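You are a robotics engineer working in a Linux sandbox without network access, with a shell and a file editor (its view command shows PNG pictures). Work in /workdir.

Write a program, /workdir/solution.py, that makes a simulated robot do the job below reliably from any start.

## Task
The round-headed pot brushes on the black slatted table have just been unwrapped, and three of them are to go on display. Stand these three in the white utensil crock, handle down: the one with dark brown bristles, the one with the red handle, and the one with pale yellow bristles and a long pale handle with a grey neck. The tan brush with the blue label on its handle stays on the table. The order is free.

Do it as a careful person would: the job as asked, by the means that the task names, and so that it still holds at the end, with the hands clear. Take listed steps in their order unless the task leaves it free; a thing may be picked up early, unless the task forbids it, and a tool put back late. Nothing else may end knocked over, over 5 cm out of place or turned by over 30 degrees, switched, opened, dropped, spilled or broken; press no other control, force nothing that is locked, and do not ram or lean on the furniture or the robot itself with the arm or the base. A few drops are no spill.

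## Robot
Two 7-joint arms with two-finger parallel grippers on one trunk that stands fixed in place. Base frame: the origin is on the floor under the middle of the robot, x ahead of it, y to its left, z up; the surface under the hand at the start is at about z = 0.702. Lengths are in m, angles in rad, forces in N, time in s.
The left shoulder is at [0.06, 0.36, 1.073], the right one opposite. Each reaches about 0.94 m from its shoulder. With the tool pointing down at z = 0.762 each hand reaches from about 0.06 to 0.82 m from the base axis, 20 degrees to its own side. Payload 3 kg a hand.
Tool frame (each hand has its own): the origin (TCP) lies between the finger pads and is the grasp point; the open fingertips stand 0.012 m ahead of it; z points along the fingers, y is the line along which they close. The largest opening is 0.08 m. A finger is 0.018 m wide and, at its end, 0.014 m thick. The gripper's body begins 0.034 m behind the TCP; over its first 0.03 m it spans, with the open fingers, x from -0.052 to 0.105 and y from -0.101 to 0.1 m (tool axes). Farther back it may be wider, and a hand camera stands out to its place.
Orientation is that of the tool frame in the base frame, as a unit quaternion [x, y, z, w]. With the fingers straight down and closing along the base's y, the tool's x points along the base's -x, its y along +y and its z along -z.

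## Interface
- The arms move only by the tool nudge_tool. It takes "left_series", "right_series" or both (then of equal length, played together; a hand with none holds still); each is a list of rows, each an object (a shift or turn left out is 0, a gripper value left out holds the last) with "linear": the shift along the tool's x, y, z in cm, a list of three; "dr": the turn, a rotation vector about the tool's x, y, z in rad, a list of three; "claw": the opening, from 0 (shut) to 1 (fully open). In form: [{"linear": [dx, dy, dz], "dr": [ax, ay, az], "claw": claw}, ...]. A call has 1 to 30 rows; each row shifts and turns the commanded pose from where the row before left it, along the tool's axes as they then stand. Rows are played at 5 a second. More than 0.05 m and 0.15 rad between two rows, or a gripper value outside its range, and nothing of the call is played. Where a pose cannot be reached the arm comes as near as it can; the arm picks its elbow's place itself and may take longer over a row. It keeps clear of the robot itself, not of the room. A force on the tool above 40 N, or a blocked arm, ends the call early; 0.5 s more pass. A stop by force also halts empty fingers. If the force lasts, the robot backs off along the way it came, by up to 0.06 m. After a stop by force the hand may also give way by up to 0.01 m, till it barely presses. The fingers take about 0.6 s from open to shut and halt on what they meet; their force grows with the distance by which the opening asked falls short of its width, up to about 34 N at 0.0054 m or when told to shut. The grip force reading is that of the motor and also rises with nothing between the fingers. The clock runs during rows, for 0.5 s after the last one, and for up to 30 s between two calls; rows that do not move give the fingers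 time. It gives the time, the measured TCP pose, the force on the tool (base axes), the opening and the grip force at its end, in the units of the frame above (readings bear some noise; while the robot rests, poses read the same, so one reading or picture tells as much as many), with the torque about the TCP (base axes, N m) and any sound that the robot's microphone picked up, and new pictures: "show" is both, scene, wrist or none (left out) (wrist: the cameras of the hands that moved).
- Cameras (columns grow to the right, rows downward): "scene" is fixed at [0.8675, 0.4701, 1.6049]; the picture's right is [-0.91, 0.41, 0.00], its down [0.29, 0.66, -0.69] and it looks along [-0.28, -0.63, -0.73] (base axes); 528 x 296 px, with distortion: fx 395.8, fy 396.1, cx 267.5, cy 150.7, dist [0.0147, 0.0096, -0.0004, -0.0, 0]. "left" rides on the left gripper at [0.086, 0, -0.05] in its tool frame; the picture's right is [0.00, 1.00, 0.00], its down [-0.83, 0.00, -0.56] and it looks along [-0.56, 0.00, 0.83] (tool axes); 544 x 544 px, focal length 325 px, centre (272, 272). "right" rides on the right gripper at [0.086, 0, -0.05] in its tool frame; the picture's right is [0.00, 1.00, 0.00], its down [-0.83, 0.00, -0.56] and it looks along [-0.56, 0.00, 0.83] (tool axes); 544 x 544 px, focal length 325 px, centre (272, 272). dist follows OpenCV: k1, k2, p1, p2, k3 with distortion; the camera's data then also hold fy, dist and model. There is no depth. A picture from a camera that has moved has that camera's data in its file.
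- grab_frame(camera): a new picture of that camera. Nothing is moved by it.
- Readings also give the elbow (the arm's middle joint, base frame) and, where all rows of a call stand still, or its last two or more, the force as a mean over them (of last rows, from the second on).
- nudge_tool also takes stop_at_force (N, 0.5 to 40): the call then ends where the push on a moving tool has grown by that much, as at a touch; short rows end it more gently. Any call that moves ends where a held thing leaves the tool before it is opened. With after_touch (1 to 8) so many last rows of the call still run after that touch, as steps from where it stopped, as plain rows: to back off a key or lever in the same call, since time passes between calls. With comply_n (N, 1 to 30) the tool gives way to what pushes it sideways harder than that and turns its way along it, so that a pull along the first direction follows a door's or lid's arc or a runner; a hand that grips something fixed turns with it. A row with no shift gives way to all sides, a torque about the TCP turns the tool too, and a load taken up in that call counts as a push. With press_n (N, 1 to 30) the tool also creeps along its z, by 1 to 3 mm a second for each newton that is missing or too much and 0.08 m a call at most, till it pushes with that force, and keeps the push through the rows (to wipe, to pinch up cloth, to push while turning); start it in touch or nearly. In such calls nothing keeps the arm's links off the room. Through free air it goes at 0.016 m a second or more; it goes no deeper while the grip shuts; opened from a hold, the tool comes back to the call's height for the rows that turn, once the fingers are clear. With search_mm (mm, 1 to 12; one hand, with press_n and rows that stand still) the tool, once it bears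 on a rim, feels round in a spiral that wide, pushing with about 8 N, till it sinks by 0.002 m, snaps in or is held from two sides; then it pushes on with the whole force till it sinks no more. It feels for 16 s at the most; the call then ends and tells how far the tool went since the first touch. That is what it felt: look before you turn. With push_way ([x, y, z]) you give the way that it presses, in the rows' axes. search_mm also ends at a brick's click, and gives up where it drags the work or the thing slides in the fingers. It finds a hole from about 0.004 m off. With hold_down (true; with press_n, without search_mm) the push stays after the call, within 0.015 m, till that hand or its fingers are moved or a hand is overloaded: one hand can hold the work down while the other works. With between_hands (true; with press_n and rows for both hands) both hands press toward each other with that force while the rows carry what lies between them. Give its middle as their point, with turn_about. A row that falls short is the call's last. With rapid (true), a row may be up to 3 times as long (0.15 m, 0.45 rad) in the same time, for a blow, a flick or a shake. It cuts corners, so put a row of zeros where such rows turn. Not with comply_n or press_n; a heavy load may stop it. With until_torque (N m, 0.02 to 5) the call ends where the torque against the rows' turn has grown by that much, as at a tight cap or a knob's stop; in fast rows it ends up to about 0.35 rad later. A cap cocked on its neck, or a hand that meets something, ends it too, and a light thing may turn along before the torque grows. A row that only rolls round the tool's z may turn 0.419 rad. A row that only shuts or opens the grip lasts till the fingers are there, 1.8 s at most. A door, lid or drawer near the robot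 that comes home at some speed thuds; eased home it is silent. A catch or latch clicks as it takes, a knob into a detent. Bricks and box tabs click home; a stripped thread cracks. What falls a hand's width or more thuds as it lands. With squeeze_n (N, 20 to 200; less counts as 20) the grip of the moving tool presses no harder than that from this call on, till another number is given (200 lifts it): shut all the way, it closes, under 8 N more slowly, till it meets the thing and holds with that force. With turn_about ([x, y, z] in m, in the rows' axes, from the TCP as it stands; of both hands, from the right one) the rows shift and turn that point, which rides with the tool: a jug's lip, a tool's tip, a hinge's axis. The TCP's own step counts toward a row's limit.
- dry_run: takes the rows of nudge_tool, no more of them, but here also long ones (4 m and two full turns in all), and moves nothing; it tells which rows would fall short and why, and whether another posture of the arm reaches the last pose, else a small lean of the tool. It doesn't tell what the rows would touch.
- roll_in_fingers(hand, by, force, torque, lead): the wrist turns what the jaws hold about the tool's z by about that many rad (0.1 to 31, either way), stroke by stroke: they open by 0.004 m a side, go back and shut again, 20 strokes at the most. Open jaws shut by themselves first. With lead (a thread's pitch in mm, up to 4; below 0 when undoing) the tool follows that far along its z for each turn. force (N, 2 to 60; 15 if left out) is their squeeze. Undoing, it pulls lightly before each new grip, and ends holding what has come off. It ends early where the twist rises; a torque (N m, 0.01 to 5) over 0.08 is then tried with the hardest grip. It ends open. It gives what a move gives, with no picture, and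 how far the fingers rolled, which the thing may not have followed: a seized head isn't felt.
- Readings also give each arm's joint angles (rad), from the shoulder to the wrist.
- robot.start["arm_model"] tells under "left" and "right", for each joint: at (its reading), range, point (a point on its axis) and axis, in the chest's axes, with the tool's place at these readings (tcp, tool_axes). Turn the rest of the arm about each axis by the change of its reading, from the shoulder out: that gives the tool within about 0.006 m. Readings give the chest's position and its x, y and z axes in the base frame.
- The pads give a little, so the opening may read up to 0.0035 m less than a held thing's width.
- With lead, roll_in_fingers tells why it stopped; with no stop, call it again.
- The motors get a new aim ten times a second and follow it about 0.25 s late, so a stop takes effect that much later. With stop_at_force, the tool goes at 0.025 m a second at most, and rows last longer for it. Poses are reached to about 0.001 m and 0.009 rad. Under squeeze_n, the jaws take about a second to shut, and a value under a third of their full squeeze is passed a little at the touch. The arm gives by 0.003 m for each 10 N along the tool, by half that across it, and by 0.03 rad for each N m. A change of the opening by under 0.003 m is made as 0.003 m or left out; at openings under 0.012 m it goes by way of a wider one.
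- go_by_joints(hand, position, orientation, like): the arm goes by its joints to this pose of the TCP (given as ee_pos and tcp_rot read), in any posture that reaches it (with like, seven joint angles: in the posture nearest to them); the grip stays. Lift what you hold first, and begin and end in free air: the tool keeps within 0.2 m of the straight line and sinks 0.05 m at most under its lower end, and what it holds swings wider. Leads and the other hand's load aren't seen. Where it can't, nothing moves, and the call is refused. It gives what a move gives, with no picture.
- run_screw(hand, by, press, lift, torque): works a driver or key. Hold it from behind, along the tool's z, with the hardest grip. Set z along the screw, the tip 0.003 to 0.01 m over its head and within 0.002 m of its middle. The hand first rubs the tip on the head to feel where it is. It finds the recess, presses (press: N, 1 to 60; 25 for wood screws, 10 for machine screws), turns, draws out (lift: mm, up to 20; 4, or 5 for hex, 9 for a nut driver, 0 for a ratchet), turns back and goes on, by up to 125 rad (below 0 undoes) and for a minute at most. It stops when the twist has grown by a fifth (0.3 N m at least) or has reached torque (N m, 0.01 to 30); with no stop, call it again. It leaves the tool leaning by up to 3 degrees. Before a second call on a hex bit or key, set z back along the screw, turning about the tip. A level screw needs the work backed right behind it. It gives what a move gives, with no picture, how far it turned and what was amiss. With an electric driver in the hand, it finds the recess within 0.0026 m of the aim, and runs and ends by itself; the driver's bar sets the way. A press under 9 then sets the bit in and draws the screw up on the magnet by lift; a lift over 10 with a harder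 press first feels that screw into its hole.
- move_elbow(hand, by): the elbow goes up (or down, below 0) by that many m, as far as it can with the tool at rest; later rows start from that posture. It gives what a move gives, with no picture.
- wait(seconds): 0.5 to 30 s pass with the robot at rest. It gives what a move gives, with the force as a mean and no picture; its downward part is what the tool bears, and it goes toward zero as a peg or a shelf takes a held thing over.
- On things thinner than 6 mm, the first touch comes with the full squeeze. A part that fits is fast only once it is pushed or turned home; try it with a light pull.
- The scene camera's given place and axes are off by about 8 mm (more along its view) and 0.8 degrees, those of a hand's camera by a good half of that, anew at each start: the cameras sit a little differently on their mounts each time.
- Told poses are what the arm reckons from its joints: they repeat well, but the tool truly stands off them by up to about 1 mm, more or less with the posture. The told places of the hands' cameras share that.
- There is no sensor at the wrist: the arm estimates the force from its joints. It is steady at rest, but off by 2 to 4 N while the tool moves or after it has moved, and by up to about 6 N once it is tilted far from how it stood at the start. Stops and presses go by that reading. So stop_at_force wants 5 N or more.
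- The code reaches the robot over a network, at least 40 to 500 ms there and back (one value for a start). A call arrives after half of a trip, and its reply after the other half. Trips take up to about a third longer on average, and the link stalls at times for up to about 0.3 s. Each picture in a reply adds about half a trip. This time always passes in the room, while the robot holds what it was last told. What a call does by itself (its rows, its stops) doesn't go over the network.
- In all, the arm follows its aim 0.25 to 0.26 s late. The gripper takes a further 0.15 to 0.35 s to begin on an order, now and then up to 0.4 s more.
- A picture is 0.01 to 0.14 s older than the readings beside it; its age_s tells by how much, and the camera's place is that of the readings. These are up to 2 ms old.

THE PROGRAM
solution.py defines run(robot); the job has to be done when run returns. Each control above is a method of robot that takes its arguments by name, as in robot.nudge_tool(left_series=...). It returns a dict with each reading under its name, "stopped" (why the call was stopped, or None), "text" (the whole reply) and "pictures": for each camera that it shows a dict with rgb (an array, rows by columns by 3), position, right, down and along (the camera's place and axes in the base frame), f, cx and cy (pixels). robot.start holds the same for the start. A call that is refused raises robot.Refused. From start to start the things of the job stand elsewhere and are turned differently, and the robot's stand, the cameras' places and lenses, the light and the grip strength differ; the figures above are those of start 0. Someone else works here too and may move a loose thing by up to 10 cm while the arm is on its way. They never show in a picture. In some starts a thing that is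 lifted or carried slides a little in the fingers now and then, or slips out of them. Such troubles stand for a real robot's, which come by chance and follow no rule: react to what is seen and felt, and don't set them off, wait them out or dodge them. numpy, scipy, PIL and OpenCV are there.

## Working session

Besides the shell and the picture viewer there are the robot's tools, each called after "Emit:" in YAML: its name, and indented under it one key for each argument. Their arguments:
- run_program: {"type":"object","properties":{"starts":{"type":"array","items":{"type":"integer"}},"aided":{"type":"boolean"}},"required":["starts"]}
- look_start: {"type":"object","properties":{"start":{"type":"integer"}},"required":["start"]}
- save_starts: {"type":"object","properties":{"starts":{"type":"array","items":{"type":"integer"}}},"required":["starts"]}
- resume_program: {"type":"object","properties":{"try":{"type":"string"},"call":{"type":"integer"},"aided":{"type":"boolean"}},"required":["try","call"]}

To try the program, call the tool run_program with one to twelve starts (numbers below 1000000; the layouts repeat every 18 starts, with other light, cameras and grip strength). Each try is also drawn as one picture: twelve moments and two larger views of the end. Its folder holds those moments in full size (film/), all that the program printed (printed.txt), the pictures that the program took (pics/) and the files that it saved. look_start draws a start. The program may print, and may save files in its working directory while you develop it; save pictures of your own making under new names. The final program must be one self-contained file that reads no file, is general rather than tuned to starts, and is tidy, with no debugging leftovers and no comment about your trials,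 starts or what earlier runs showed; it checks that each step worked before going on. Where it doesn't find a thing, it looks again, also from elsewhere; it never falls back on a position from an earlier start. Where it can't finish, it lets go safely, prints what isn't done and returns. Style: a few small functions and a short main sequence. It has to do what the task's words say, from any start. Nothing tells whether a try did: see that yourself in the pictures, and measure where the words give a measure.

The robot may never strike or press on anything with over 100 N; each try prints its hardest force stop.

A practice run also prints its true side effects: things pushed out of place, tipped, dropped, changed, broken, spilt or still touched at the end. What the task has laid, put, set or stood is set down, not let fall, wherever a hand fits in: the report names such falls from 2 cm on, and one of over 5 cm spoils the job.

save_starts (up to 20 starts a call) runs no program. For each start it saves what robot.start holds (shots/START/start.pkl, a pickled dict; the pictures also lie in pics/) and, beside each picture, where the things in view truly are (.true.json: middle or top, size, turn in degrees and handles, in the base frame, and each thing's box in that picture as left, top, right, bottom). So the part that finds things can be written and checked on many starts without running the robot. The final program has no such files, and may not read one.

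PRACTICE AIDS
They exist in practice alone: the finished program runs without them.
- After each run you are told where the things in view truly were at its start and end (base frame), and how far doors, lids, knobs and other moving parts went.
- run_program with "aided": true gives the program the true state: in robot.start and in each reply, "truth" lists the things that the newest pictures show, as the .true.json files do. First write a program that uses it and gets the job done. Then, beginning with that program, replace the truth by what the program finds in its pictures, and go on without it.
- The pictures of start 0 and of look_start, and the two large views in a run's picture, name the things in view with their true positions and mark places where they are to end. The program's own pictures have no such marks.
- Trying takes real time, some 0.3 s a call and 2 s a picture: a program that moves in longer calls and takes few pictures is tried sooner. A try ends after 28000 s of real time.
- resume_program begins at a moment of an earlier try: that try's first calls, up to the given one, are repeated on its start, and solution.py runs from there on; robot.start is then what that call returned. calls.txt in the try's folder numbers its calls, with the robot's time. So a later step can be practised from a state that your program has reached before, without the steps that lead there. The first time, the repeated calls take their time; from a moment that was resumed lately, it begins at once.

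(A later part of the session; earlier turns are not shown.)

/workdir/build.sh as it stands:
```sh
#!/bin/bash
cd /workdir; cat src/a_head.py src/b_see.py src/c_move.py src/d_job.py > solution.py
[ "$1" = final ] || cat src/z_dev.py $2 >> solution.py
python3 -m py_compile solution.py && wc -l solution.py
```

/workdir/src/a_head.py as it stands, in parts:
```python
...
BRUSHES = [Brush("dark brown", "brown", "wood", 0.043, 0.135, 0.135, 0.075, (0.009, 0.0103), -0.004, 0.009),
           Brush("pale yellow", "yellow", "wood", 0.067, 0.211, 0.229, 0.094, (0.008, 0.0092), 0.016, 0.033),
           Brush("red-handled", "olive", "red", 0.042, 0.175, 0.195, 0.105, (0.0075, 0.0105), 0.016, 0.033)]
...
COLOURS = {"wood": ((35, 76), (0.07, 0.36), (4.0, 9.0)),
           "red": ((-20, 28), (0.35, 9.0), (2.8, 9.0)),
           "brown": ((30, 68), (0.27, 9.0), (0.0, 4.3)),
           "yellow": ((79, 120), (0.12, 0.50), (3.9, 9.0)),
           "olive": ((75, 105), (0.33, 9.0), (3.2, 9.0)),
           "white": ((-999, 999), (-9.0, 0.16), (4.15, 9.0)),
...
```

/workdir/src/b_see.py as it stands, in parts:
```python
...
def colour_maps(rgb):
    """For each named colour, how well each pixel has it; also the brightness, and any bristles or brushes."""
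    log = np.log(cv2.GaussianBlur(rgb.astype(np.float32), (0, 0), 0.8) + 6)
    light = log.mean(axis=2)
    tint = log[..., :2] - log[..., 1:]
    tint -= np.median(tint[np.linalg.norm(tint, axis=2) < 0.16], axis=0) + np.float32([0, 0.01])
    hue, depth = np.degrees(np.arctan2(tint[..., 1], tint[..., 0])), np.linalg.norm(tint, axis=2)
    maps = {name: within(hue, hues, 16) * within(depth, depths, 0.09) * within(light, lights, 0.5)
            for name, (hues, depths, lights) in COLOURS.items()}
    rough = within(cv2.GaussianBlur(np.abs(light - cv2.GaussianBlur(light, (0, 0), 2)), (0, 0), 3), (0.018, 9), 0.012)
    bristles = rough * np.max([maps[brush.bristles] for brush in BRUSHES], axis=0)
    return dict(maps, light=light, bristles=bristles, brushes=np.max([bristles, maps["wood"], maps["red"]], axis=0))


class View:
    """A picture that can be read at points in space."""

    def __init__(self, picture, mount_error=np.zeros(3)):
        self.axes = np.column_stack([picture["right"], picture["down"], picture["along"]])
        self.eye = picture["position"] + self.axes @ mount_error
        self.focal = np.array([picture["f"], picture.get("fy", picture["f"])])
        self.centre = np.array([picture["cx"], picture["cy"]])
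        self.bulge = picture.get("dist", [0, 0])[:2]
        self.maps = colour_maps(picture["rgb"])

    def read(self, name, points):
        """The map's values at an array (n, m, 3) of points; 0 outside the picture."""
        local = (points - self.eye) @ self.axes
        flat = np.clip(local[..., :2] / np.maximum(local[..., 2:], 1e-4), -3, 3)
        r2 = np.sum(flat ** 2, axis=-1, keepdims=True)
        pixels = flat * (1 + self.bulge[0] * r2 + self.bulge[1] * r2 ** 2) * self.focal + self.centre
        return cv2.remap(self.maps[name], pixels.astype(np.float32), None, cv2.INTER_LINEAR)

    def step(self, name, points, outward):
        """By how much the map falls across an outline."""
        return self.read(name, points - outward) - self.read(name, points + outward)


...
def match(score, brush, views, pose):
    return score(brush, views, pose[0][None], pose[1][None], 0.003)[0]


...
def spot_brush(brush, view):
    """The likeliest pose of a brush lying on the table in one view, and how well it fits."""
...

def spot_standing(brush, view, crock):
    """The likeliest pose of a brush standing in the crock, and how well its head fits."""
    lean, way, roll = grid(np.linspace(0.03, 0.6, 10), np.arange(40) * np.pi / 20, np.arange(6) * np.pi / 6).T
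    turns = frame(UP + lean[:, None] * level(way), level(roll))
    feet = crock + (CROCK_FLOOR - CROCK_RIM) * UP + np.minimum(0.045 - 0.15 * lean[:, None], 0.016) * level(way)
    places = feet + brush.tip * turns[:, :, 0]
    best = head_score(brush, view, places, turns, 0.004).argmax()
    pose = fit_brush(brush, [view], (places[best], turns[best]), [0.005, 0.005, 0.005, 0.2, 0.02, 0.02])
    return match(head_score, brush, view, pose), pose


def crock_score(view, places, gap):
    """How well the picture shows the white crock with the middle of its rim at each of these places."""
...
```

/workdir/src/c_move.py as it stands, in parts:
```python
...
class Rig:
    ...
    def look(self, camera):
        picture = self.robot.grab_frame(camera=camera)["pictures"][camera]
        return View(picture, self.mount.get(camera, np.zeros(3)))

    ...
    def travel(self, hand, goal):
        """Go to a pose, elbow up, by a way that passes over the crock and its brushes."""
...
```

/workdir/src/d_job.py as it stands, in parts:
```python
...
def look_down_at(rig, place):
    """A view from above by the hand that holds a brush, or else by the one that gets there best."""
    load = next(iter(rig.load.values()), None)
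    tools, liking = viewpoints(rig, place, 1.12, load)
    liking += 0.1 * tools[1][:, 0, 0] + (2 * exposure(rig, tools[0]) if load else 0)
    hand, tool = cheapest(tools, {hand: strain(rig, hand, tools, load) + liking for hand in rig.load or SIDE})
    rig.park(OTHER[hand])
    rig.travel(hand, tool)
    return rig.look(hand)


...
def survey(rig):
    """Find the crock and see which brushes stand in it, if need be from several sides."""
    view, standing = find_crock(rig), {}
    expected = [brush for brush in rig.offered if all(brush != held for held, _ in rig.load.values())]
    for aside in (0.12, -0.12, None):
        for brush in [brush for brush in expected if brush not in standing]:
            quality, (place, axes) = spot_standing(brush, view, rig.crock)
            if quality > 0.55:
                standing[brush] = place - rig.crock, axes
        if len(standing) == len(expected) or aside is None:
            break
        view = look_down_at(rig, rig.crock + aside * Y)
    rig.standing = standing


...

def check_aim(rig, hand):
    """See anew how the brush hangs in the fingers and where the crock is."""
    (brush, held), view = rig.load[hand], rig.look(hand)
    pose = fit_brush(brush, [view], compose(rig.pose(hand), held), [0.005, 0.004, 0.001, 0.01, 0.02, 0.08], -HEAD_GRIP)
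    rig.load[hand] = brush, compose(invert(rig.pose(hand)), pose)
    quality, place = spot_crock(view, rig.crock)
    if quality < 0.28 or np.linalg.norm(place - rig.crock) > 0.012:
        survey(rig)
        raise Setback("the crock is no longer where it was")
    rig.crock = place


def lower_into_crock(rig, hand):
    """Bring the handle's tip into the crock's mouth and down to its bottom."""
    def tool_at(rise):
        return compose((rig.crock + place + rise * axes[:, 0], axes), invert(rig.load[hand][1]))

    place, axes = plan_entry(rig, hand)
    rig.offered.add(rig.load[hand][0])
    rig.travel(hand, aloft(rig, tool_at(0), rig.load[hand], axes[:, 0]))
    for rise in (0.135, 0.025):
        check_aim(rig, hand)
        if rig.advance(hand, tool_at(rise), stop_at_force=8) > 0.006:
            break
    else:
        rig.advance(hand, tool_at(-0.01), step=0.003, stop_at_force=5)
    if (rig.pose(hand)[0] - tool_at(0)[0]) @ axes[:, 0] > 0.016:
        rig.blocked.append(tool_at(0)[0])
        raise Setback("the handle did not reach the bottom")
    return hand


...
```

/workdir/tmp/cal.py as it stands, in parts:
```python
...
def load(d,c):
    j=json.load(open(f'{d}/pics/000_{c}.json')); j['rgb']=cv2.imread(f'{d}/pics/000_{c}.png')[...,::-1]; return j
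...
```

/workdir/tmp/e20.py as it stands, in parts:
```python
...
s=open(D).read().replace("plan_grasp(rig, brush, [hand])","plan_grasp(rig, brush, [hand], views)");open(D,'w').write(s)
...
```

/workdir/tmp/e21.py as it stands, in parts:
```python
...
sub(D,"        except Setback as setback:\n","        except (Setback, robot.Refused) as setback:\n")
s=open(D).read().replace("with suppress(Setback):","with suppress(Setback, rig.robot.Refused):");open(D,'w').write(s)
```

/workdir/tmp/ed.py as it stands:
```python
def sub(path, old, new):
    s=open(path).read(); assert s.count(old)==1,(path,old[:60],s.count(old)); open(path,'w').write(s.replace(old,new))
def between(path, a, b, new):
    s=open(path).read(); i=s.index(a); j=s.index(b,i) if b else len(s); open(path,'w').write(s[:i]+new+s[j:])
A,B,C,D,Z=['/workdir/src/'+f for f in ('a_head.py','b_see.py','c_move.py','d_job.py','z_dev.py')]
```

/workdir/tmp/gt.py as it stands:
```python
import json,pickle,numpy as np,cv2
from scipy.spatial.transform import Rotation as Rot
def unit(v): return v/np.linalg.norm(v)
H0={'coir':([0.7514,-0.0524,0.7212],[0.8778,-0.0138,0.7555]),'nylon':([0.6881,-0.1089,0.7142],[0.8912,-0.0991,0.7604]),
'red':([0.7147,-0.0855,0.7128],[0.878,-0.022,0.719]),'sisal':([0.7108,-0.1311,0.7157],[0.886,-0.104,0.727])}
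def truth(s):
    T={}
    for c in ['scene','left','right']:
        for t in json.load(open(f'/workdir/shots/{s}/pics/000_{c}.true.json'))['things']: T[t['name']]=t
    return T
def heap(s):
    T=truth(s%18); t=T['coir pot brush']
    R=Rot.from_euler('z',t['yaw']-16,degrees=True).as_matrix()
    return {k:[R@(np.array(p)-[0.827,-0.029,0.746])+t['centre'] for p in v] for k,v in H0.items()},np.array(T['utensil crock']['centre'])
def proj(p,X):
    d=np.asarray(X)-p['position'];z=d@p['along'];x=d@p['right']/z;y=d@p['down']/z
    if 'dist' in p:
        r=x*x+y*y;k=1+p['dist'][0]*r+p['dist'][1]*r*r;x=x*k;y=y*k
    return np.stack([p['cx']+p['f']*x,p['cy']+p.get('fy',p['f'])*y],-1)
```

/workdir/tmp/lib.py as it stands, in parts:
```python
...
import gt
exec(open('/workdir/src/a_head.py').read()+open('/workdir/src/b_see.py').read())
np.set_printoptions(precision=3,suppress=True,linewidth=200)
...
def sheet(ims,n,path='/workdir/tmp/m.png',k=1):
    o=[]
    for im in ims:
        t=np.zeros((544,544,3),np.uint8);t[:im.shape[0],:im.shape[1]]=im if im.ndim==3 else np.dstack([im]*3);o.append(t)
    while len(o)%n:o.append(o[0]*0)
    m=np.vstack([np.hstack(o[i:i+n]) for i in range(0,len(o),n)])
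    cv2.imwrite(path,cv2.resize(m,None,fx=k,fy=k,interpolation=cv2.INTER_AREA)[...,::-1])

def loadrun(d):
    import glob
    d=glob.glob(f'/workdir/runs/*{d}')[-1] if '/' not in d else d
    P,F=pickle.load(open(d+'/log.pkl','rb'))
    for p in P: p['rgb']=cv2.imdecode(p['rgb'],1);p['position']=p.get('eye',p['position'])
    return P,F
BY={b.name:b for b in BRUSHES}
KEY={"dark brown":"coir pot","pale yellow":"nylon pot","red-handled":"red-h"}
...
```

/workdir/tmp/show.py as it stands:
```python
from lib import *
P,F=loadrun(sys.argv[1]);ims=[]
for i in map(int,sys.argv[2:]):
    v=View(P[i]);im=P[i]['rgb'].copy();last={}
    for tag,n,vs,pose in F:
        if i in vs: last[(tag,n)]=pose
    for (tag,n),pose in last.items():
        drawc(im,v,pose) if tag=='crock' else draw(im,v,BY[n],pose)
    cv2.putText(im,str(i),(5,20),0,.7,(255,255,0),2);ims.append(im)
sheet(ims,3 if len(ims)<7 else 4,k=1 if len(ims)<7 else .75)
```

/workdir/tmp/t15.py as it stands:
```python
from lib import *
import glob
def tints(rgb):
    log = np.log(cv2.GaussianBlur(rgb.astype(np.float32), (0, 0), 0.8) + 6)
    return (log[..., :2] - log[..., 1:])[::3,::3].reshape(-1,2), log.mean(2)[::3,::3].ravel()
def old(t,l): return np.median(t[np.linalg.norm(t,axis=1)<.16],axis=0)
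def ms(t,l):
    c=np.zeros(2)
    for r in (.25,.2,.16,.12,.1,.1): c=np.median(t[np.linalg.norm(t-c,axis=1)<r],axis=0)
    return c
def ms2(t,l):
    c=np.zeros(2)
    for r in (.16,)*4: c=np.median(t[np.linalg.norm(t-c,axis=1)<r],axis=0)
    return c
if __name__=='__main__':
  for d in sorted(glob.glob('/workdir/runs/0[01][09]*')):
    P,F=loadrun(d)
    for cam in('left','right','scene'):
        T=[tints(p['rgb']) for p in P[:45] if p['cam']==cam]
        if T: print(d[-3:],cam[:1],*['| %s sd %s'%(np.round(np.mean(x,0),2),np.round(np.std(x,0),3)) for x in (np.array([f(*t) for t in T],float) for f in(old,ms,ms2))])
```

```bash
cd /workdir/tmp && cat > t16.py <<'EOF'
from lib import *
from t15 import tints
import glob
def wb(t,rs=(.35,.25,.16,.16,.16,.16)):
    c=np.zeros(2)
    for r in rs: c=np.median(t[np.linalg.norm(t-c,axis=1)<r],axis=0)
    return c
rows=[];ims=[]
for d in sorted(glob.glob('/workdir/shots/*')):
    st=pickle.load(open(d+'/start.pkl','rb'))
    for cam in('left','right'):
        rgb=st['pictures'][cam]['rgb'];t,l=tints(rgb);c=wb(t)
        tf,lf=tints(np.hstack([rgb[470:510,70:110],rgb[470:510,434:474]]))
        tb,lb=tints(rgb[538:,100:440])
        g=rgb.astype(float).mean(2);n=np.median(np.abs(g-cv2.GaussianBlur(g,(0,0),1.5)))
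        rows.append([int(d.split('/')[-1]),*c,*np.median(tf,0),np.median(lf),np.median(lb),*np.percentile(l,[10,50,90]),l.mean(),n]);ims.append(rgb)
R=np.array(rows)
print('       start  c0 c1 | f0 f1 fl bl | p10 p50 p90 mean noise')
for q in (0,2,10,50,90,98,100): print(q,np.percentile(R,q,axis=0)[1:])
print('c-f',np.percentile(R[:,1:3]-R[:,3:5],[0,2,50,98,100],axis=0))
sel=[R[:,1].argmin(),R[:,1].argmax(),R[:,2].argmin(),R[:,2].argmax(),*np.argsort(R[:,9])[[0,1,-2,-1]],*np.argsort(R[:,7])[[0,-1]],R[:,-1].argmax(),R[:,-1].argmin()]
for i in sel: print(R[i])
sheet([ims[i] for i in sel],4,k=.7)
EOF
python3 t16.py
```

```text
       start  c0 c1 | f0 f1 fl bl | p10 p50 p90 mean noise
0 [-0.108 -0.112 -0.138 -0.114  3.749  4.058  2.929  3.649  4.632  3.884  0.628]
2 [-0.066 -0.08  -0.106 -0.096  3.966  4.182  3.037  3.771  4.723  3.917  0.654]
10 [-0.04  -0.051 -0.09  -0.077  4.203  4.334  3.198  3.914  4.808  4.031  0.749]
50 [-0.006  0.004 -0.051 -0.036  4.506  4.61   3.388  4.328  5.027  4.252  1.118]
90 [ 0.033  0.076 -0.006  0.015  4.73   4.87   3.574  4.612  5.204  4.47   1.764]
98 [0.053 0.102 0.027 0.035 4.871 5.067 3.681 4.741 5.317 4.587 2.102]
100 [0.087 0.115 0.034 0.054 4.989 5.239 3.811 4.815 5.389 4.679 2.232]
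c-f [[-0.026 -0.013]
 [ 0.009 -0.008]
 [ 0.044  0.034]
 [ 0.064  0.127]
 [ 0.083  0.146]]
[213.     -0.108  -0.112  -0.125  -0.114   4.169   4.786   2.995   3.915   5.146   3.988   1.183]
[1007.       0.087   -0.005    0.023   -0.033    4.765    5.169    3.415    4.281    5.169    4.265    2.201]
[213.     -0.108  -0.112  -0.125  -0.114   4.169   4.786   2.995   3.915   5.146   3.988   1.183]
[1039.       0.013    0.115   -0.029    0.022    4.287    4.485    3.555    4.6      5.024    4.451    1.002]
[1017.       0.036    0.051   -0.007   -0.012    4.075    4.344    3.273    4.222    4.632    4.115    0.955]
[1028.      -0.03     0.053   -0.004    0.01     3.873    4.158    3.279    4.272    4.668    4.111    0.734]
[1036.      -0.026   -0.01    -0.082   -0.017    4.867    4.807    3.291    4.076    5.326    4.207    1.321]
[1027.       0.01    -0.033   -0.036   -0.035    4.901    5.045    3.563    4.111    5.389    4.345    1.568]
[12.     0.018 -0.033 -0.013 -0.027  4.475  4.572  2.929  3.997  4.939  3.907  1.141]
[14.     0.005  0.073 -0.028  0.013  4.702  4.929  3.811  4.815  5.204  4.679  0.739]
[1056.      -0.026   -0.024   -0.081   -0.058    4.699    4.767    3.522    4.307    5.279    4.313    2.232]
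[1057.      -0.018    0.052   -0.068   -0.063    4.535    4.682    3.663    4.613    5.03     4.51     0.628]
```

View /workdir/tmp/m.png

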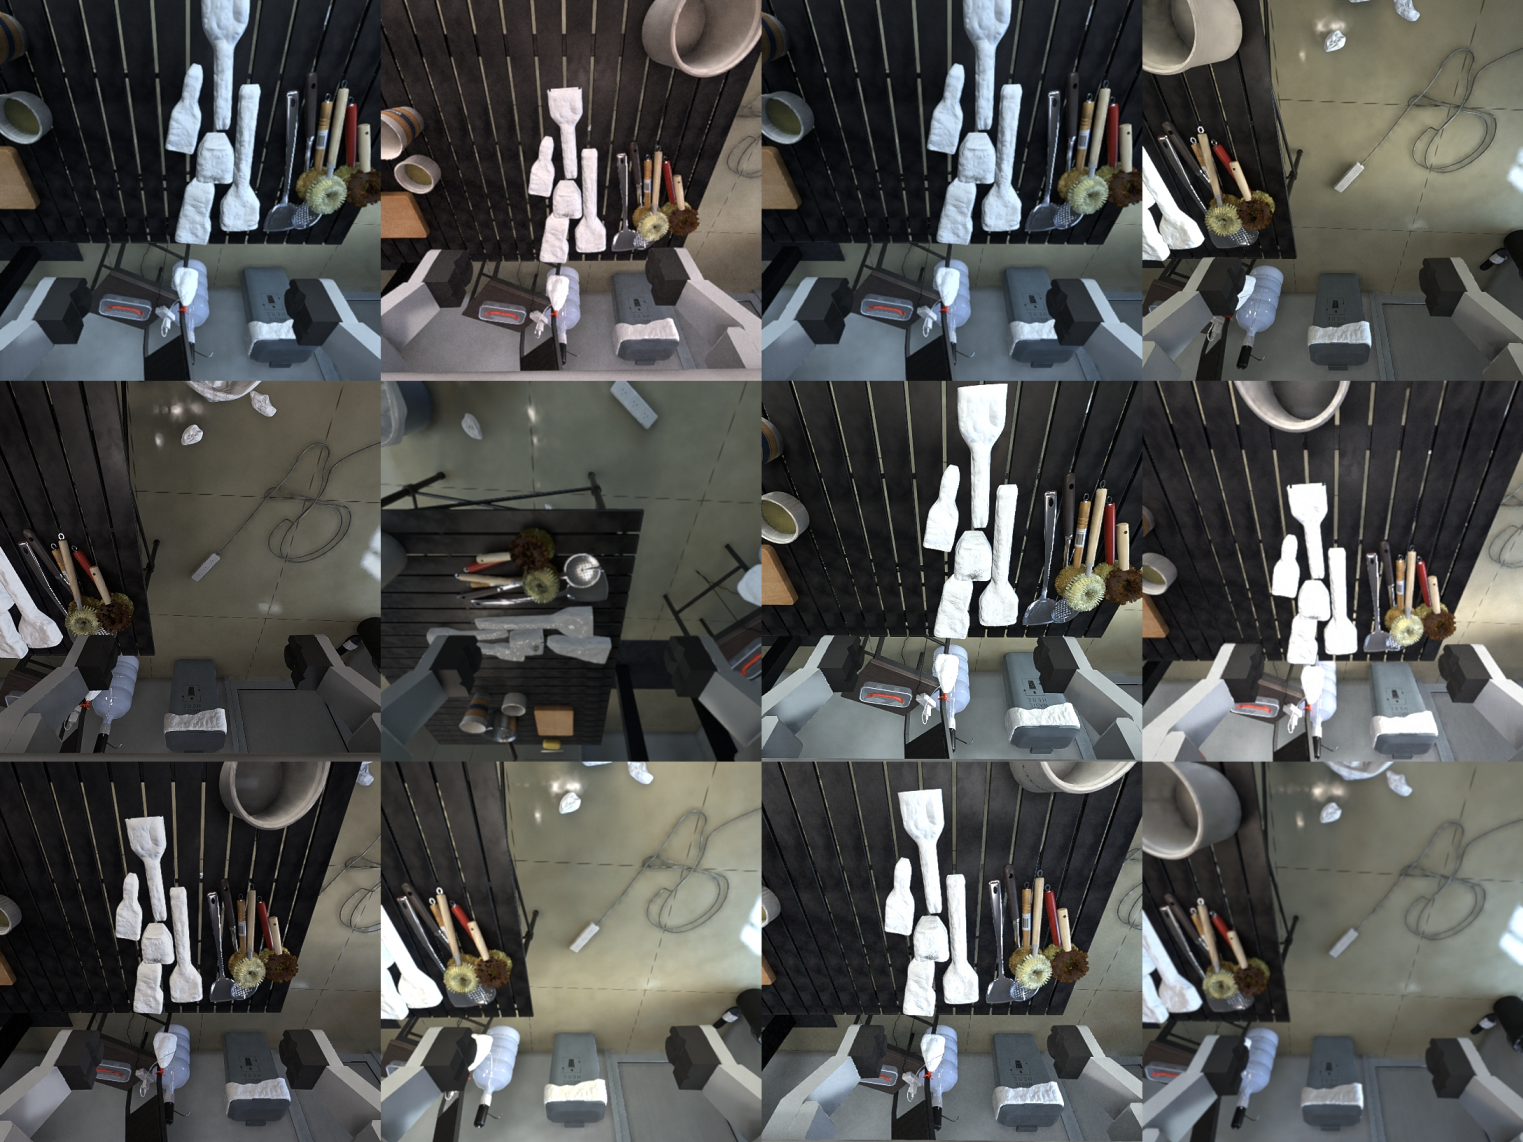

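```bash
cd /workdir/tmp && cat > t17.py <<'EOF'
from lib import *
import glob,lib,multiprocessing as mp
src=open('/workdir/src/b_see.py').read()
OLD='    tint -= np.median(tint[np.linalg.norm(tint, axis=2) < 0.16], axis=0) + np.float32([0, 0.01])\n'
def med(t,c,r): return np.median(t[np.linalg.norm(t-c,axis=-1)<r],axis=0)
def dark(t,l,q=35): return np.median(t[l<np.percentile(l,q)],axis=0)
def it(t,c,rs):
    for r in rs:c=med(t,c,r)
    return c
M={'old':lambda t,l:med(t,0,.16)+[0,.01],
 'ms2':lambda t,l:it(t,0,[.16]*4)+[0,.01],
 'd16':lambda t,l:med(t,dark(t,l),.16)+[0,.01],
 'd16x2':lambda t,l:it(t,dark(t,l),[.16]*2)+[0,.01],
 'd10':lambda t,l:it(t,dark(t,l),[.1]*2)+[0,.01],
 'd10b':lambda t,l:it(t,dark(t,l),[.1]*2)+[0,.0],
 'd10c':lambda t,l:it(t,dark(t,l),[.1]*2)+[0,.02],
 'd10d':lambda t,l:it(t,dark(t,l),[.1]*2)+[0.012,.01],
 'd10e':lambda t,l:it(t,dark(t,l),[.1]*2)+[-0.012,.01],
 'dark':lambda t,l:dark(t,l)*1.2+[0,.01]}
exec(src[:src.index('class View')].replace(OLD,'    tint -= np.float32(WB(tint[::3,::3],light[::3,::3]))\n'),lib.__dict__)
def job(d):
    P,F=loadrun(d);rows=[];todo={}
    for tag,name,vs,pose in F:
        for i in vs:
            if P[i]['cam']!='scene' and i<42 and not(d.endswith('370') and i>23): todo.setdefault(i,{})[tag=='crock',name]=(tag,pose)
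    for i,things in todo.items():
        vs=[]
        for k,f in M.items():
            lib.WB=f;vs.append(View(P[i]))
        for (c,name),(tag,pose) in things.items():
            if c: rows.append((d[-3:],i,'crock',[crock_score(v,pose[None],.003)[0] for v in vs]))
            else:
                rows.append((d[-3:],i,name+' head',[match(head_score,BY[name],v,pose) for v in vs]))
                if tag!='standing': rows.append((d[-3:],i,name+' handle',[match(handle_score,BY[name],v,pose) for v in vs]))
    return rows
if __name__=='__main__':
    rows=sum(mp.Pool(4).map(job,sorted(glob.glob('/workdir/runs/0[01][09]*'))),[])
    print(list(M))
    for k in sorted({r[2] for r in rows}):
        a=np.array([r[3] for r in rows if r[2]==k]);a=a[a.max(1)>.35]
        loss=a.max(1,keepdims=True)-a
        print(k,len(a));print('  mean',a.mean(0));print('  l95 ',np.percentile(loss,95,axis=0));print('  lmax',loss.max(0))
EOF
nproc; time python3 t17.py
```

```text
2
['old', 'ms2', 'd16', 'd16x2', 'd10', 'd10b', 'd10c', 'd10d', 'd10e', 'dark']
crock 198
  mean [0.591 0.594 0.594 0.594 0.594 0.593 0.594 0.598 0.587 0.604]
  l95  [0.061 0.048 0.05  0.049 0.047 0.048 0.047 0.035 0.072 0.023]
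  lmax [0.172 0.114 0.115 0.114 0.107 0.104 0.111 0.092 0.139 0.065]
dark brown handle 143
  mean [0.785 0.792 0.791 0.792 0.804 0.805 0.798 0.787 0.798 0.634]
  l95  [0.168 0.134 0.128 0.131 0.081 0.117 0.089 0.166 0.113 0.503]
  lmax [0.375 0.249 0.278 0.251 0.15  0.158 0.213 0.25  0.207 0.979]
dark brown head 237
  mean [0.878 0.878 0.879 0.878 0.883 0.889 0.876 0.883 0.881 0.871]
  l95  [0.04  0.036 0.035 0.035 0.023 0.014 0.033 0.023 0.03  0.06 ]
  lmax [0.118 0.094 0.114 0.103 0.058 0.041 0.078 0.058 0.067 0.262]
pale yellow handle 144
  mean [0.789 0.785 0.782 0.784 0.763 0.749 0.774 0.729 0.775 0.612]
  l95  [0.077 0.085 0.082 0.087 0.149 0.205 0.086 0.342 0.094 0.559]
  lmax [0.139 0.193 0.242 0.197 0.613 0.632 0.589 0.695 0.494 0.991]
pale yellow head 205
  mean [0.826 0.839 0.838 0.838 0.827 0.836 0.813 0.866 0.755 0.864]
  l95  [0.188 0.146 0.144 0.146 0.177 0.163 0.199 0.092 0.313 0.158]
  lmax [0.615 0.219 0.212 0.219 0.224 0.211 0.241 0.139 0.381 0.56 ]
red-handled handle 133
  mean [0.731 0.731 0.731 0.731 0.73  0.729 0.73  0.731 0.728 0.734]
  l95  [0.022 0.021 0.021 0.021 0.027 0.027 0.027 0.02  0.037 0.015]
  lmax [0.033 0.035 0.034 0.035 0.046 0.048 0.045 0.037 0.058 0.049]
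red-handled head 169
  mean [0.867 0.867 0.866 0.867 0.861 0.869 0.849 0.889 0.815 0.904]
  l95  [0.091 0.092 0.089 0.093 0.108 0.098 0.116 0.059 0.175 0.034]
  lmax [0.131 0.134 0.127 0.133 0.143 0.143 0.155 0.085 0.22  0.148]
real	1m54.352s
user	3m13.001s
sys	0m24.915s
```

```bash
cd /workdir/tmp && cat > e22.py <<'EOF'
from ed import *
sub(B,'''    tint -= np.median(tint[np.linalg.norm(tint, axis=2) < 0.16], axis=0) + np.float32([0, 0.01])
''','''    cast = np.median(tint[light <= np.percentile(light, 35)], axis=0)
    tint -= np.median(tint[np.linalg.norm(tint - cast, axis=2) < 0.16], axis=0) + np.float32([0, 0.01])
''')
EOF
python3 e22.py; cat > t18.py <<'EOF'
from lib import *
import glob,lib,multiprocessing as mp
C0=dict(COLOURS)
def var(w,y,o,wd=.36,yd=.5): return dict(C0,wood=((35,w),(0.07,wd),(4,9)),yellow=((y,120),(.12,yd),(3.9,9)),olive=((o,105),(.33,9),(3.2,9)))
M={'cur':C0,'a':var(80,75,72),'b':var(84,71,69),'c':var(76,71,69),'d':var(84,79,75),'e':var(80,75,72,.4,.56)}
def job(d):
    P,F=loadrun(d);rows=[];todo={}
    for tag,name,vs,pose in F:
        for i in vs:
            if P[i]['cam']!='scene' and i<42 and not(d.endswith('370') and i>23) and tag!='crock': todo.setdefault(i,{})[name]=(tag,pose)
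    for i,things in todo.items():
        vs=[]
        for k,f in M.items():
            lib.COLOURS=f;vs.append(View(P[i]))
        for name,(tag,pose) in things.items():
            rows.append((d[-3:],i,name+' head',[match(head_score,BY[name],v,pose) for v in vs]))
            if tag!='standing': rows.append((d[-3:],i,name+' handle',[match(handle_score,BY[name],v,pose) for v in vs]))
            if tag=='spot' and name=='red-handled' and not d.endswith('205'):
                rows.append((d[-3:],i,'ABSENT yellow',[spot_brush(BRUSHES[1],v)[0] for v in vs]))
                rows.append((d[-3:],i,'ABSENT brown',[spot_brush(BRUSHES[0],v)[0] for v in vs]))
    return rows
if __name__=='__main__':
    rows=sum(mp.Pool(2).map(job,sorted(glob.glob('/workdir/runs/0[01][09]*'))),[])
    print(list(M))
    for k in sorted({r[2] for r in rows}):
        a=np.array([r[3] for r in rows if r[2]==k])
        if 'ABS' not in k:a=a[a.max(1)>.35]
        print(k,len(a),'mean',a.mean(0),'max' if 'ABS' in k else 'p3',a.max(0) if 'ABS' in k else np.percentile(a,3,axis=0))
EOF
time OMP_NUM_THREADS=1 python3 t18.py
```

```text
['cur', 'a', 'b', 'c', 'd', 'e']
ABSENT brown 18 mean [0.216 0.224 0.228 0.218 0.228 0.244] max [0.324 0.367 0.386 0.323 0.385 0.414]
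ABSENT yellow 18 mean [0.357 0.434 0.474 0.422 0.396 0.488] max [0.414 0.513 0.567 0.484 0.459 0.569]
dark brown handle 142 mean [0.793 0.796 0.789 0.793 0.789 0.794] p3 [0.366 0.354 0.374 0.366 0.374 0.357]
dark brown head 237 mean [0.879 0.879 0.879 0.879 0.879 0.879] p3 [0.514 0.514 0.514 0.514 0.514 0.514]
pale yellow handle 144 mean [0.782 0.796 0.794 0.782 0.794 0.789] p3 [0.472 0.547 0.542 0.472 0.542 0.532]
pale yellow head 205 mean [0.838 0.885 0.889 0.889 0.838 0.871] p3 [0.602 0.639 0.651 0.651 0.602 0.621]
red-handled handle 133 mean [0.731 0.731 0.731 0.731 0.731 0.731] p3 [0.502 0.502 0.502 0.502 0.502 0.502]
red-handled head 169 mean [0.866 0.908 0.91  0.91  0.866 0.908] p3 [0.701 0.737 0.741 0.741 0.701 0.737]
real	2m50.964s
user	4m41.944s
sys	0m16.039s
```

```bash
cd /workdir && cat > tmp/lg.sh <<'EOF'
#!/bin/bash
sed -E 's/ q \[[-0-9. ]{30,}\]//; s/  +/ /g; s/stopped in //; s/the force on the tool changed by as much as was asked.*/FORCE/; s/the held thing left the tool.*/LEFT/' /workdir/runs/*$1/log.txt | cut -c1-170
EOF
chmod +x tmp/lg.sh; tmp/lg.sh 010_start372 | grep -A22 "== lower_into" | sed -n 24,70p; tmp/lg.sh 010_start370 | grep "standing pale" | awk '{print $5,$6,$7,$8,$9,$10,$11,$12,$13}' | uniq | sed -n '1,200p' | awk 'NR%3==1' | head -20; python3 tmp/show.py 010_start372 19 20 21 29 30 31
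```

```text
--
== lower_into_crock right
 plan right [ 0.027 -0.032 0.077] z [-0.639 0.761 0.112] x [ 0.072 -0.086 0.994] {'right': 1.1}
70 go_by r t131 [ 0.476 -0.09 1.177] w 0.0326 F [0.9, 0.7, -1.9] dlike 0.01 
71 pic 19 right
 fit pale yellow q [0.83 0.81 0.82] [ 0.475 -0.089 1.154] [ 0.075 -0.089 0.993] [-0.635 0.764 0.117] ERR [-5 0 -1]
 crock q 0.70 [ 0.428 -0.042 0.862] ERR [-3. -3.]
72 nudge r t136 [ 0.466 -0.088 1.095] w 0.0326 F [1.3, 1.2, -0.1] 
73 pic 20 right
 fit pale yellow q [0.83 0.7 0.76] [ 0.464 -0.087 1.073] [ 0.168 -0.011 0.986] [-0.642 0.758 0.118] ERR [ -6 -12 0]
 crock q 0.62 [ 0.429 -0.041 0.862] ERR [-2. -2.]
74 nudge r t142 [ 0.458 -0.077 0.986] w 0.0326 F [-0.4, 0.9, -0.3] 
75 nudge r t145 [ 0.456 -0.075 0.955] w 0.0326 F [0.7, 0.0, -0.4] STOP row 12 (right hand): FORCE
76 nudge r t147 [ 0.456 -0.075 0.955] w 0.0456 F [0.4, 0.2, -0.6] 
77 nudge r t148 [ 0.455 -0.075 1.075] w 0.0456 F [1.6, 0.2, -1.5] 
== survey
 plan left [ 0.386 -0.041 1.12 ] z [ 0. 0. -1.] x [-1. 0. 0.] {'left': -0.1, 'right': -0.1}
78 go_by r t151 [ 0.329 -0.63 1.153] w 0.0456 F [1.5, 0.5, -1.2] dlike 0.01 
79 go_by l t155 [ 0.386 -0.041 1.12 ] w 0.0453 F [0.7, 1.3, 0.9] dlike 0.04 
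80 pic 21 left
 crock q 0.54 [ 0.432 -0.038 0.862] ERR [1. 1.]
 standing dark brown q 0.99 [ 0.437 -0.012 0.845] [0.023 0.062 0.998] [-0.027 0.998 -0.062] ERR [-1 5 8]
 standing pale yellow q 0.95 [ 0.39 -0.099 0.905] [-0.259 -0.423 0.868] [0.408 0.767 0.495] ERR [ -1 -10 -2]
== pick_up red-handled
--
== lower_into_crock right
 plan right [ 0.033 -0.019 0.043] z [-0.493 0.865 0.097] x [ 0.097 -0.056 0.994] {'right': 2.92}
108 go_by r t208 [ 0.497 -0.076 1.237] w 0.0326 F [1.2, 1.3, -1.5] dlike 0.00 
109 pic 29 right
 fit red-handled q [0.93 0.7 0.81] [ 0.495 -0.075 1.219] [ 0.102 -0.073 0.992] [-0.503 0.856 0.115] ERR [-5 0 -1]
 crock q 0.73 [ 0.429 -0.041 0.862] ERR [-2. -2.]
110 nudge r t217 [ 0.477 -0.069 1.057] w 0.0326 F [1.1, 0.7, -0.8] 
111 pic 30 right
 fit red-handled q [0.91 0.7 0.8 ] [ 0.476 -0.068 1.038] [ 0.1 -0.053 0.994] [-0.501 0.86 0.097] ERR [-6 0 0]
 crock q 0.60 [ 0.43 -0.041 0.862] ERR [-1. -2.]
112 nudge r t223 [ 0.466 -0.062 0.949] w 0.0326 F [0.3, 0.3, -1.8] 
113 nudge r t226 [ 0.464 -0.061 0.919] w 0.0326 F [0.8, 1.2, -0.2] STOP row 12 (right hand): FORCE
114 nudge r t228 [ 0.464 -0.061 0.919] w 0.0456 F [1.2, 1.4, -0.2] 
115 nudge r t229 [ 0.464 -0.061 1.04 ] w 0.0456 F [0.9, 1.3, -1.4] 
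== survey
 plan left [ 0.387 -0.041 1.12 ] z [ 0. 0. -1.] x [-1. 0. 0.] {'left': -0.1, 'right': -0.1}
116 go_by r t232 [ 0.33 -0.63 1.153] w 0.0456 F [1.2, 0.9, -0.2] dlike 0.01 
117 go_by l t236 [ 0.387 -0.042 1.12 ] w 0.0451 F [0.1, 0.8, 0.3] dlike 0.06 
118 pic 31 left
 crock q 0.57 [ 0.431 -0.034 0.862] ERR [-0. 5.]
 standing dark brown q 0.99 [ 0.438 -0.013 0.843] [0.008 0.026 1. ] [-0.04 0.999 -0.026] ERR [-4 10 7]
 standing red-handled q 0.98 [ 0.483 -0.058 0.898] [ 0.187 -0.062 0.98 ] [-0.437 0.889 0.139] ERR [-4 4 -1]
0.49 [ 0.338 -0.183 0.917] [ 0.123 -0.334 0.934]
0.5 [ 0.337 -0.18 0.924] [ 0.115 -0.281 0.953]
0.47 [ 0.337 -0.182 0.922] [ 0.14 -0.328 0.934]
0.54 [ 0.332 -0.175 0.93 ] [ 0.101 -0.24
0.48 [ 0.337 -0.183 0.92 ] [ 0.124 -0.331
0.46 [ 0.338 -0.183 0.922] [ 0.133 -0.326 0.936]
0.5 [ 0.335 -0.18 0.927] [ 0.114 -0.281 0.953]
0.49 [ 0.337 -0.182 0.921] [ 0.136 -0.326 0.935]
0.55 [ 0.338 -0.181 0.919] [ 0.131 -0.316 0.94
0.45 [ 0.277 -0.177 0.906] [-0.36 -0.388 0.849] [0.263
0.44 [ 0.272 -0.172 0.919] [-0.373 -0.296 0.879] [0.179
0.4 [ 0.277 -0.176 0.909] [-0.356 -0.403 0.843] [0.27
0.39 [ 0.277 -0.175 0.91 ] [-0.348 -0.4 0.848]
0.4 [ 0.278 -0.176 0.908] [-0.351 -0.408 0.843] [0.307
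0.41 [ 0.28 -0.177 0.906] [-0.341 -0.391 0.855] [0.195
0.43 [ 0.274 -0.176 0.903] [-0.308 -0.41 0.859] [0.063
0.43 [ 0.279 -0.175 0.905] [-0.369 -0.379 0.848] [0.065
0.42 [ 0.274 -0.173 0.91 ] [-0.382 -0.303 0.873]
0.4 [ 0.278 -0.176 0.911] [-0.347 -0.382 0.856] [0.207
0.39 [ 0.279 -0.176 0.906] [-0.353 -0.399 0.846] [0.305
```

View /workdir/tmp/m.png

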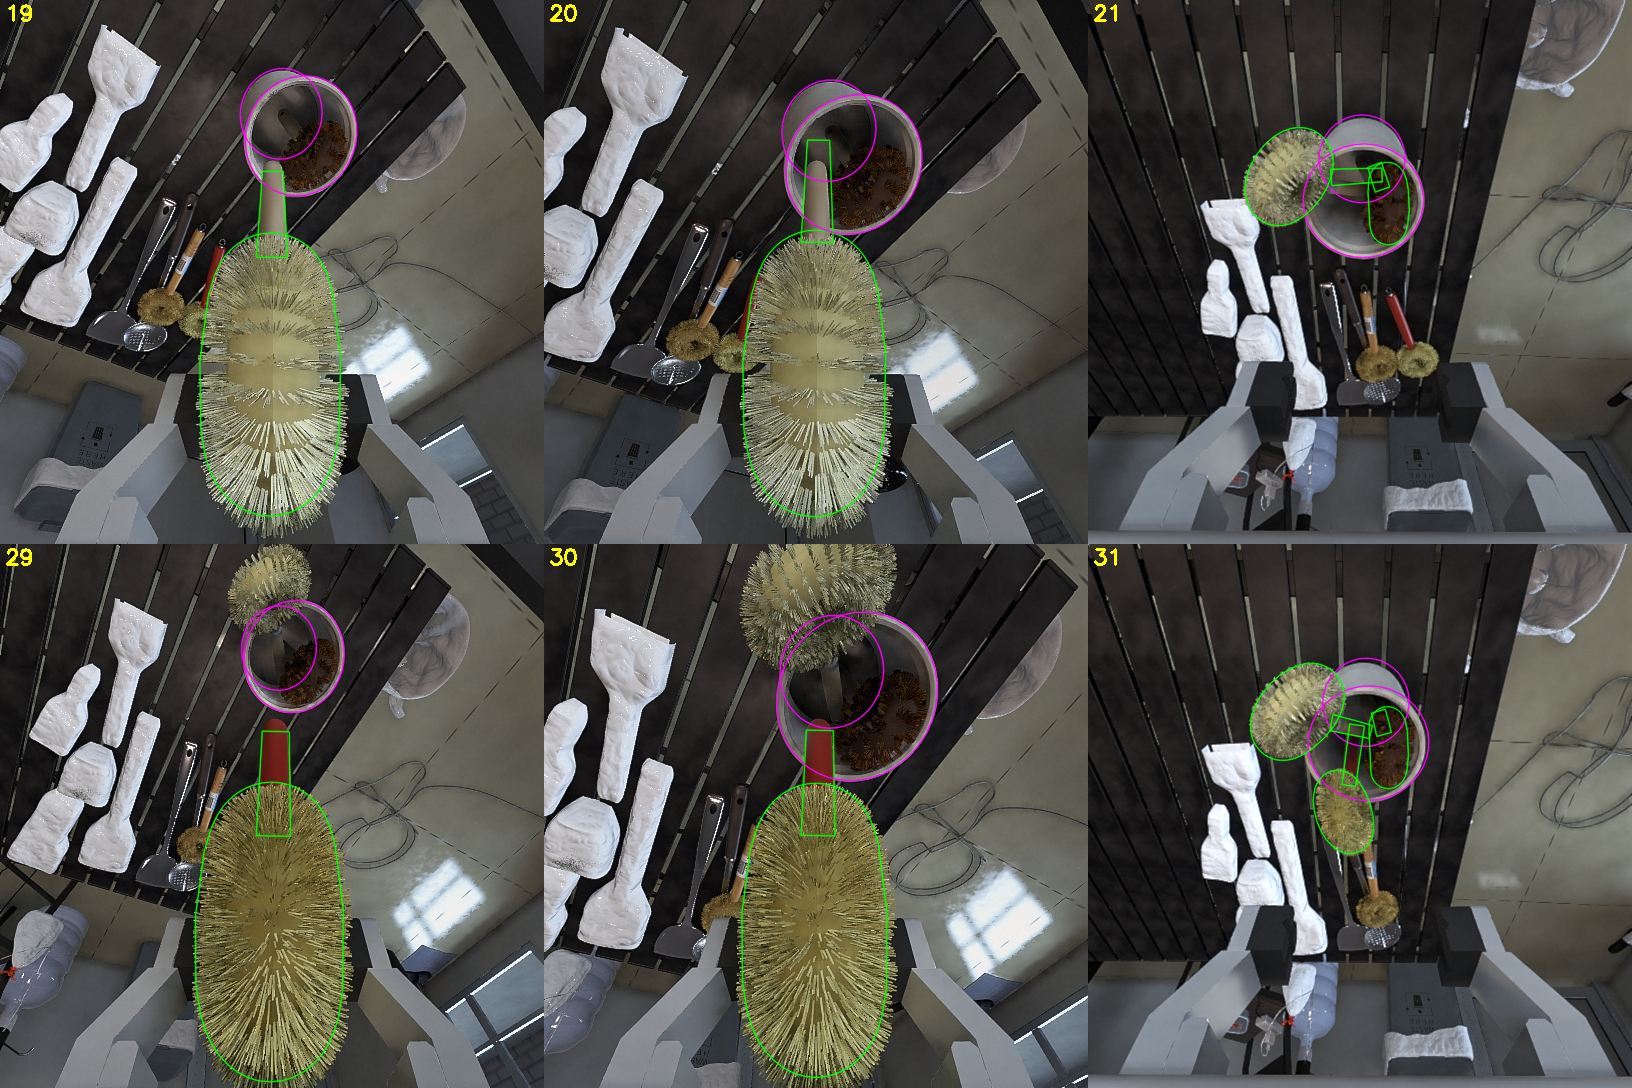

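```bash
cd /workdir/tmp && cat > t19.py <<'EOF'
from lib import *
import glob
for d in sorted(glob.glob('/workdir/runs/0[01][09]*')):
    P,F=loadrun(d);out=[]
    for tag,name,vs,pose in F:
        if tag=='fit' and len(vs)==1:
            p=P[vs[0]];ax=np.column_stack([p['right'],p['down'],p['along']])
            T=ax@np.array([[0,1,0],[-.83,0,-.56],[-.56,0,.83]])
            loc=T.T@(pose[0]-p['position'])+[.086,0,-.05];x=T.T@pose[1][:,0]
            t=next((t for t in p['truth'] or [] if t['name'].startswith(KEY[name])),None)
            tl=T.T@(t['centre']-p['position'])+[.086,0,-.05] if t else np.zeros(3)
            out.append('%s(%2.0f,%2.0f|%3.0f,%2.0f|t%3.0f)'%(name[0],loc[0]*1e3,loc[2]*1e3,np.degrees(x[0]),np.degrees(x[1]),tl[0]*1e3))
    print(d[-3:],' '.join(out[:8]))
EOF
python3 t19.py
```

```text
199 d(-3,27| -3, 0|t -3) d(-3,28| -2, 0|t -3) p(-1,24| -0,-1|t -4) p(-1,25|  0,-1|t -4) r(-0,23| -0, 0|t -1) r( 0,24| -0, 1|t -2)
201 d(-0,20|  1,-1|t -1) d( 0,20|  1,-1|t -1) p( 0,20|  0, 0|t -0) p( 0,20|  0, 1|t -0) r( 3,20|  0,-0|t  2) r( 3,21|  0, 0|t  1)
202 d( 1,20| -0, 0|t  3) d( 1,22| -2,-1|t  2) p(-3,22|  1, 0|t -3) p(-2,22|  0, 0|t -3) r( 4,18| -0, 1|t  4) r( 3,18| -0, 1|t  4)
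203 d(-6,24| -1,-0|t -4) d(-7,23| -2,-0|t -5) p(-3,25|  1,-0|t -4) p(-3,25|  1,-0|t -4) r(-6,26|  0,-0|t -5) r(-6,25| -0,-0|t -5)
205 p( 1,22|  0,-0|t  0) p( 0,22|  0,-0|t  0) r(-2,26|  1,-1|t -1) r( 0,25|  1,-1|t  0) d(-3,23| -6,-0|t  1) d(-4,24| -1,-0|t  0) d(-2,23|-10,-2|t  4) d(-3,23|-14,-2|t  3)
207 d(-4,31| -0, 0|t -5) d(-5,31| -0, 0|t -5) p(-5,27|  0, 0|t -5) p(-4,27|  0,-0|t -6) r( 1,26|  1, 0|t -2) r( 2,26|  1, 1|t -2)
212 d(-4,25| -0, 0|t -2) d(-4,25| -1, 0|t -3) p(-1,23|  0, 0|t -4) p( 2,20|  1, 0|t -3) r( 3,20| -0, 0|t  2) r( 5,20|  0, 0|t  2)
231 d( 2,20| -1, 0|t  4) d( 2,20| -1, 0|t  3) p( 3,19| -0, 1|t  5) p( 6,20|  0, 1|t  5) r( 3,19|  1, 1|t  0) r( 3,20|  2, 1|t  1)
360 d( 1,17|  0, 0|t  0) d(-0,18| -0,-0|t  0) p(-1,18|  0, 0|t -4) p(-1,18|  0, 0|t -3) r(-3,19|  0,-0|t -3) r(-4,19|  0,-0|t -2)
362 d( 9,14|  2, 0|t  8) d( 8,15|  2, 0|t  8) p(11,13| -1, 0|t 10) p(10,15| -1,-0|t 10) r( 9,15| -1, 0|t 11) r( 8,16| -1, 0|t 11)
366 d(-6,23| -0, 0|t -5) d(-7,22| -2,-0|t -5) p(-2,19| -0,-1|t -4) p(-1,18| -0,-1|t -3) r( 2,18|  1, 1|t -1) r( 1,18|  1, 0|t -1)
367 d(-4,25| -1,-0|t -2) d(-6,26| -1, 0|t -3) p(-3,25|  0,-0|t -4) p(-4,25| -0, 0|t -4) r(-0,24|  1,-0|t -1) r(-1,25|  0,-0|t -2)
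368 d(-1,27|  1,-1|t -3) d(-2,27|  0,-0|t -3) p( 1,24|  1, 1|t -2) p( 0,23|  0, 0|t -2) r(-3,25|  0,-0|t -4) r( 0,25|  1, 0|t -3)
370 d( 2,14| -0,-0|t  3) d( 2,15| -0,-0|t  4) p(-7,30|  1,-0|t -8) p(-5,29|  1,-0|t -9) r( 2,16|  0, 0|t  3) r( 3,17|  0,-0|t  2) r( 3,16| -3,-2|t  7) r( 3,17| -3,-1|t  8)
371 d(-1,20| -1, 0|t -0) d(-1,21| -0, 0|t -1) p( 9,20|  1,-0|t  8) p(10,20|  1,-0|t  8) r(-2,20| -0,-1|t -3) r(-1,20| -0,-0|t -2)
372 d(-2,22| -2,-1|t -1) d(-4,23| -1,-0|t -1) p(-2,26| -0,-0|t -1) p(-0,26| -7,-1|t -2) r(-1,21| -0,-1|t -1) r(-2,23| -1,-1|t -1)
373 d( 1,29| -0,-1|t  0) d( 0,27| -1,-1|t  0) p( 4,20|  0,-0|t  3) p( 3,20| -1,-0|t  3) r(-3,28|  0,-1|t -3) r( 0,26|  0,-0|t -4)
374 d( 3,21| -0,-1|t  3) d( 2,21| -1,-1|t  3) p( 2,17| -0,-0|t  1) p( 2,18| -2,-0|t  1) r( 5,14| -0, 0|t  6) r( 3,16| -1,-1|t  5)
376 d( 3,26|  0,-0|t  1) d( 3,26|  0,-1|t  1) p(-0,22|  1, 0|t -3) p(-0,22|  1, 0|t -2) r( 4,22|  0,-0|t  4) r( 4,23|  0, 0|t  4)
377 d(-2,26|  1,-0|t -4) d(-1,26|  1,-1|t -4) p(-2,24|  0, 0|t -4) p(-1,24|  0, 0|t -4) r(-4,25| -1, 1|t -3) r(-4,23| -1, 0|t -4)
```

```bash
cd /workdir/tmp && cat > e23.py <<'EOF'
from ed import *
sub(D,'''def check_aim(rig, hand):
    """See anew how the brush hangs in the fingers and where the crock is."""''','''def check_aim(rig, hand, swing):
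    """See anew where the crock is, and how the brush hangs in the fingers; it may have swung a little."""''')
sub(D,"[0.005, 0.004, 0.001, 0.01, 0.02, 0.08]","[0.005, 0.004, 0.001, 0.01, 0.02, swing]")
sub(D,'''    for rise in (0.135, 0.025):
        check_aim(rig, hand)
''','''    for rise, swing in ((0.135, 0.06), (0.025, 0.008)):
        check_aim(rig, hand, swing)
''')
sub(D,"quality > 0.55:\n                standing","quality > 0.5:\n                standing")
sub(D,'''    rig.travel(hand, tool)
    return rig.look(hand)''','''    with suppress(Setback):
        rig.travel(hand, tool)
    return rig.look(hand)''')
sub(D,'''or else by the one that gets there best."""''','''or else by the one that gets nearest."""''')
EOF
python3 e23.py; cd ..; ./build.sh
```

```text
836 solution.py
```

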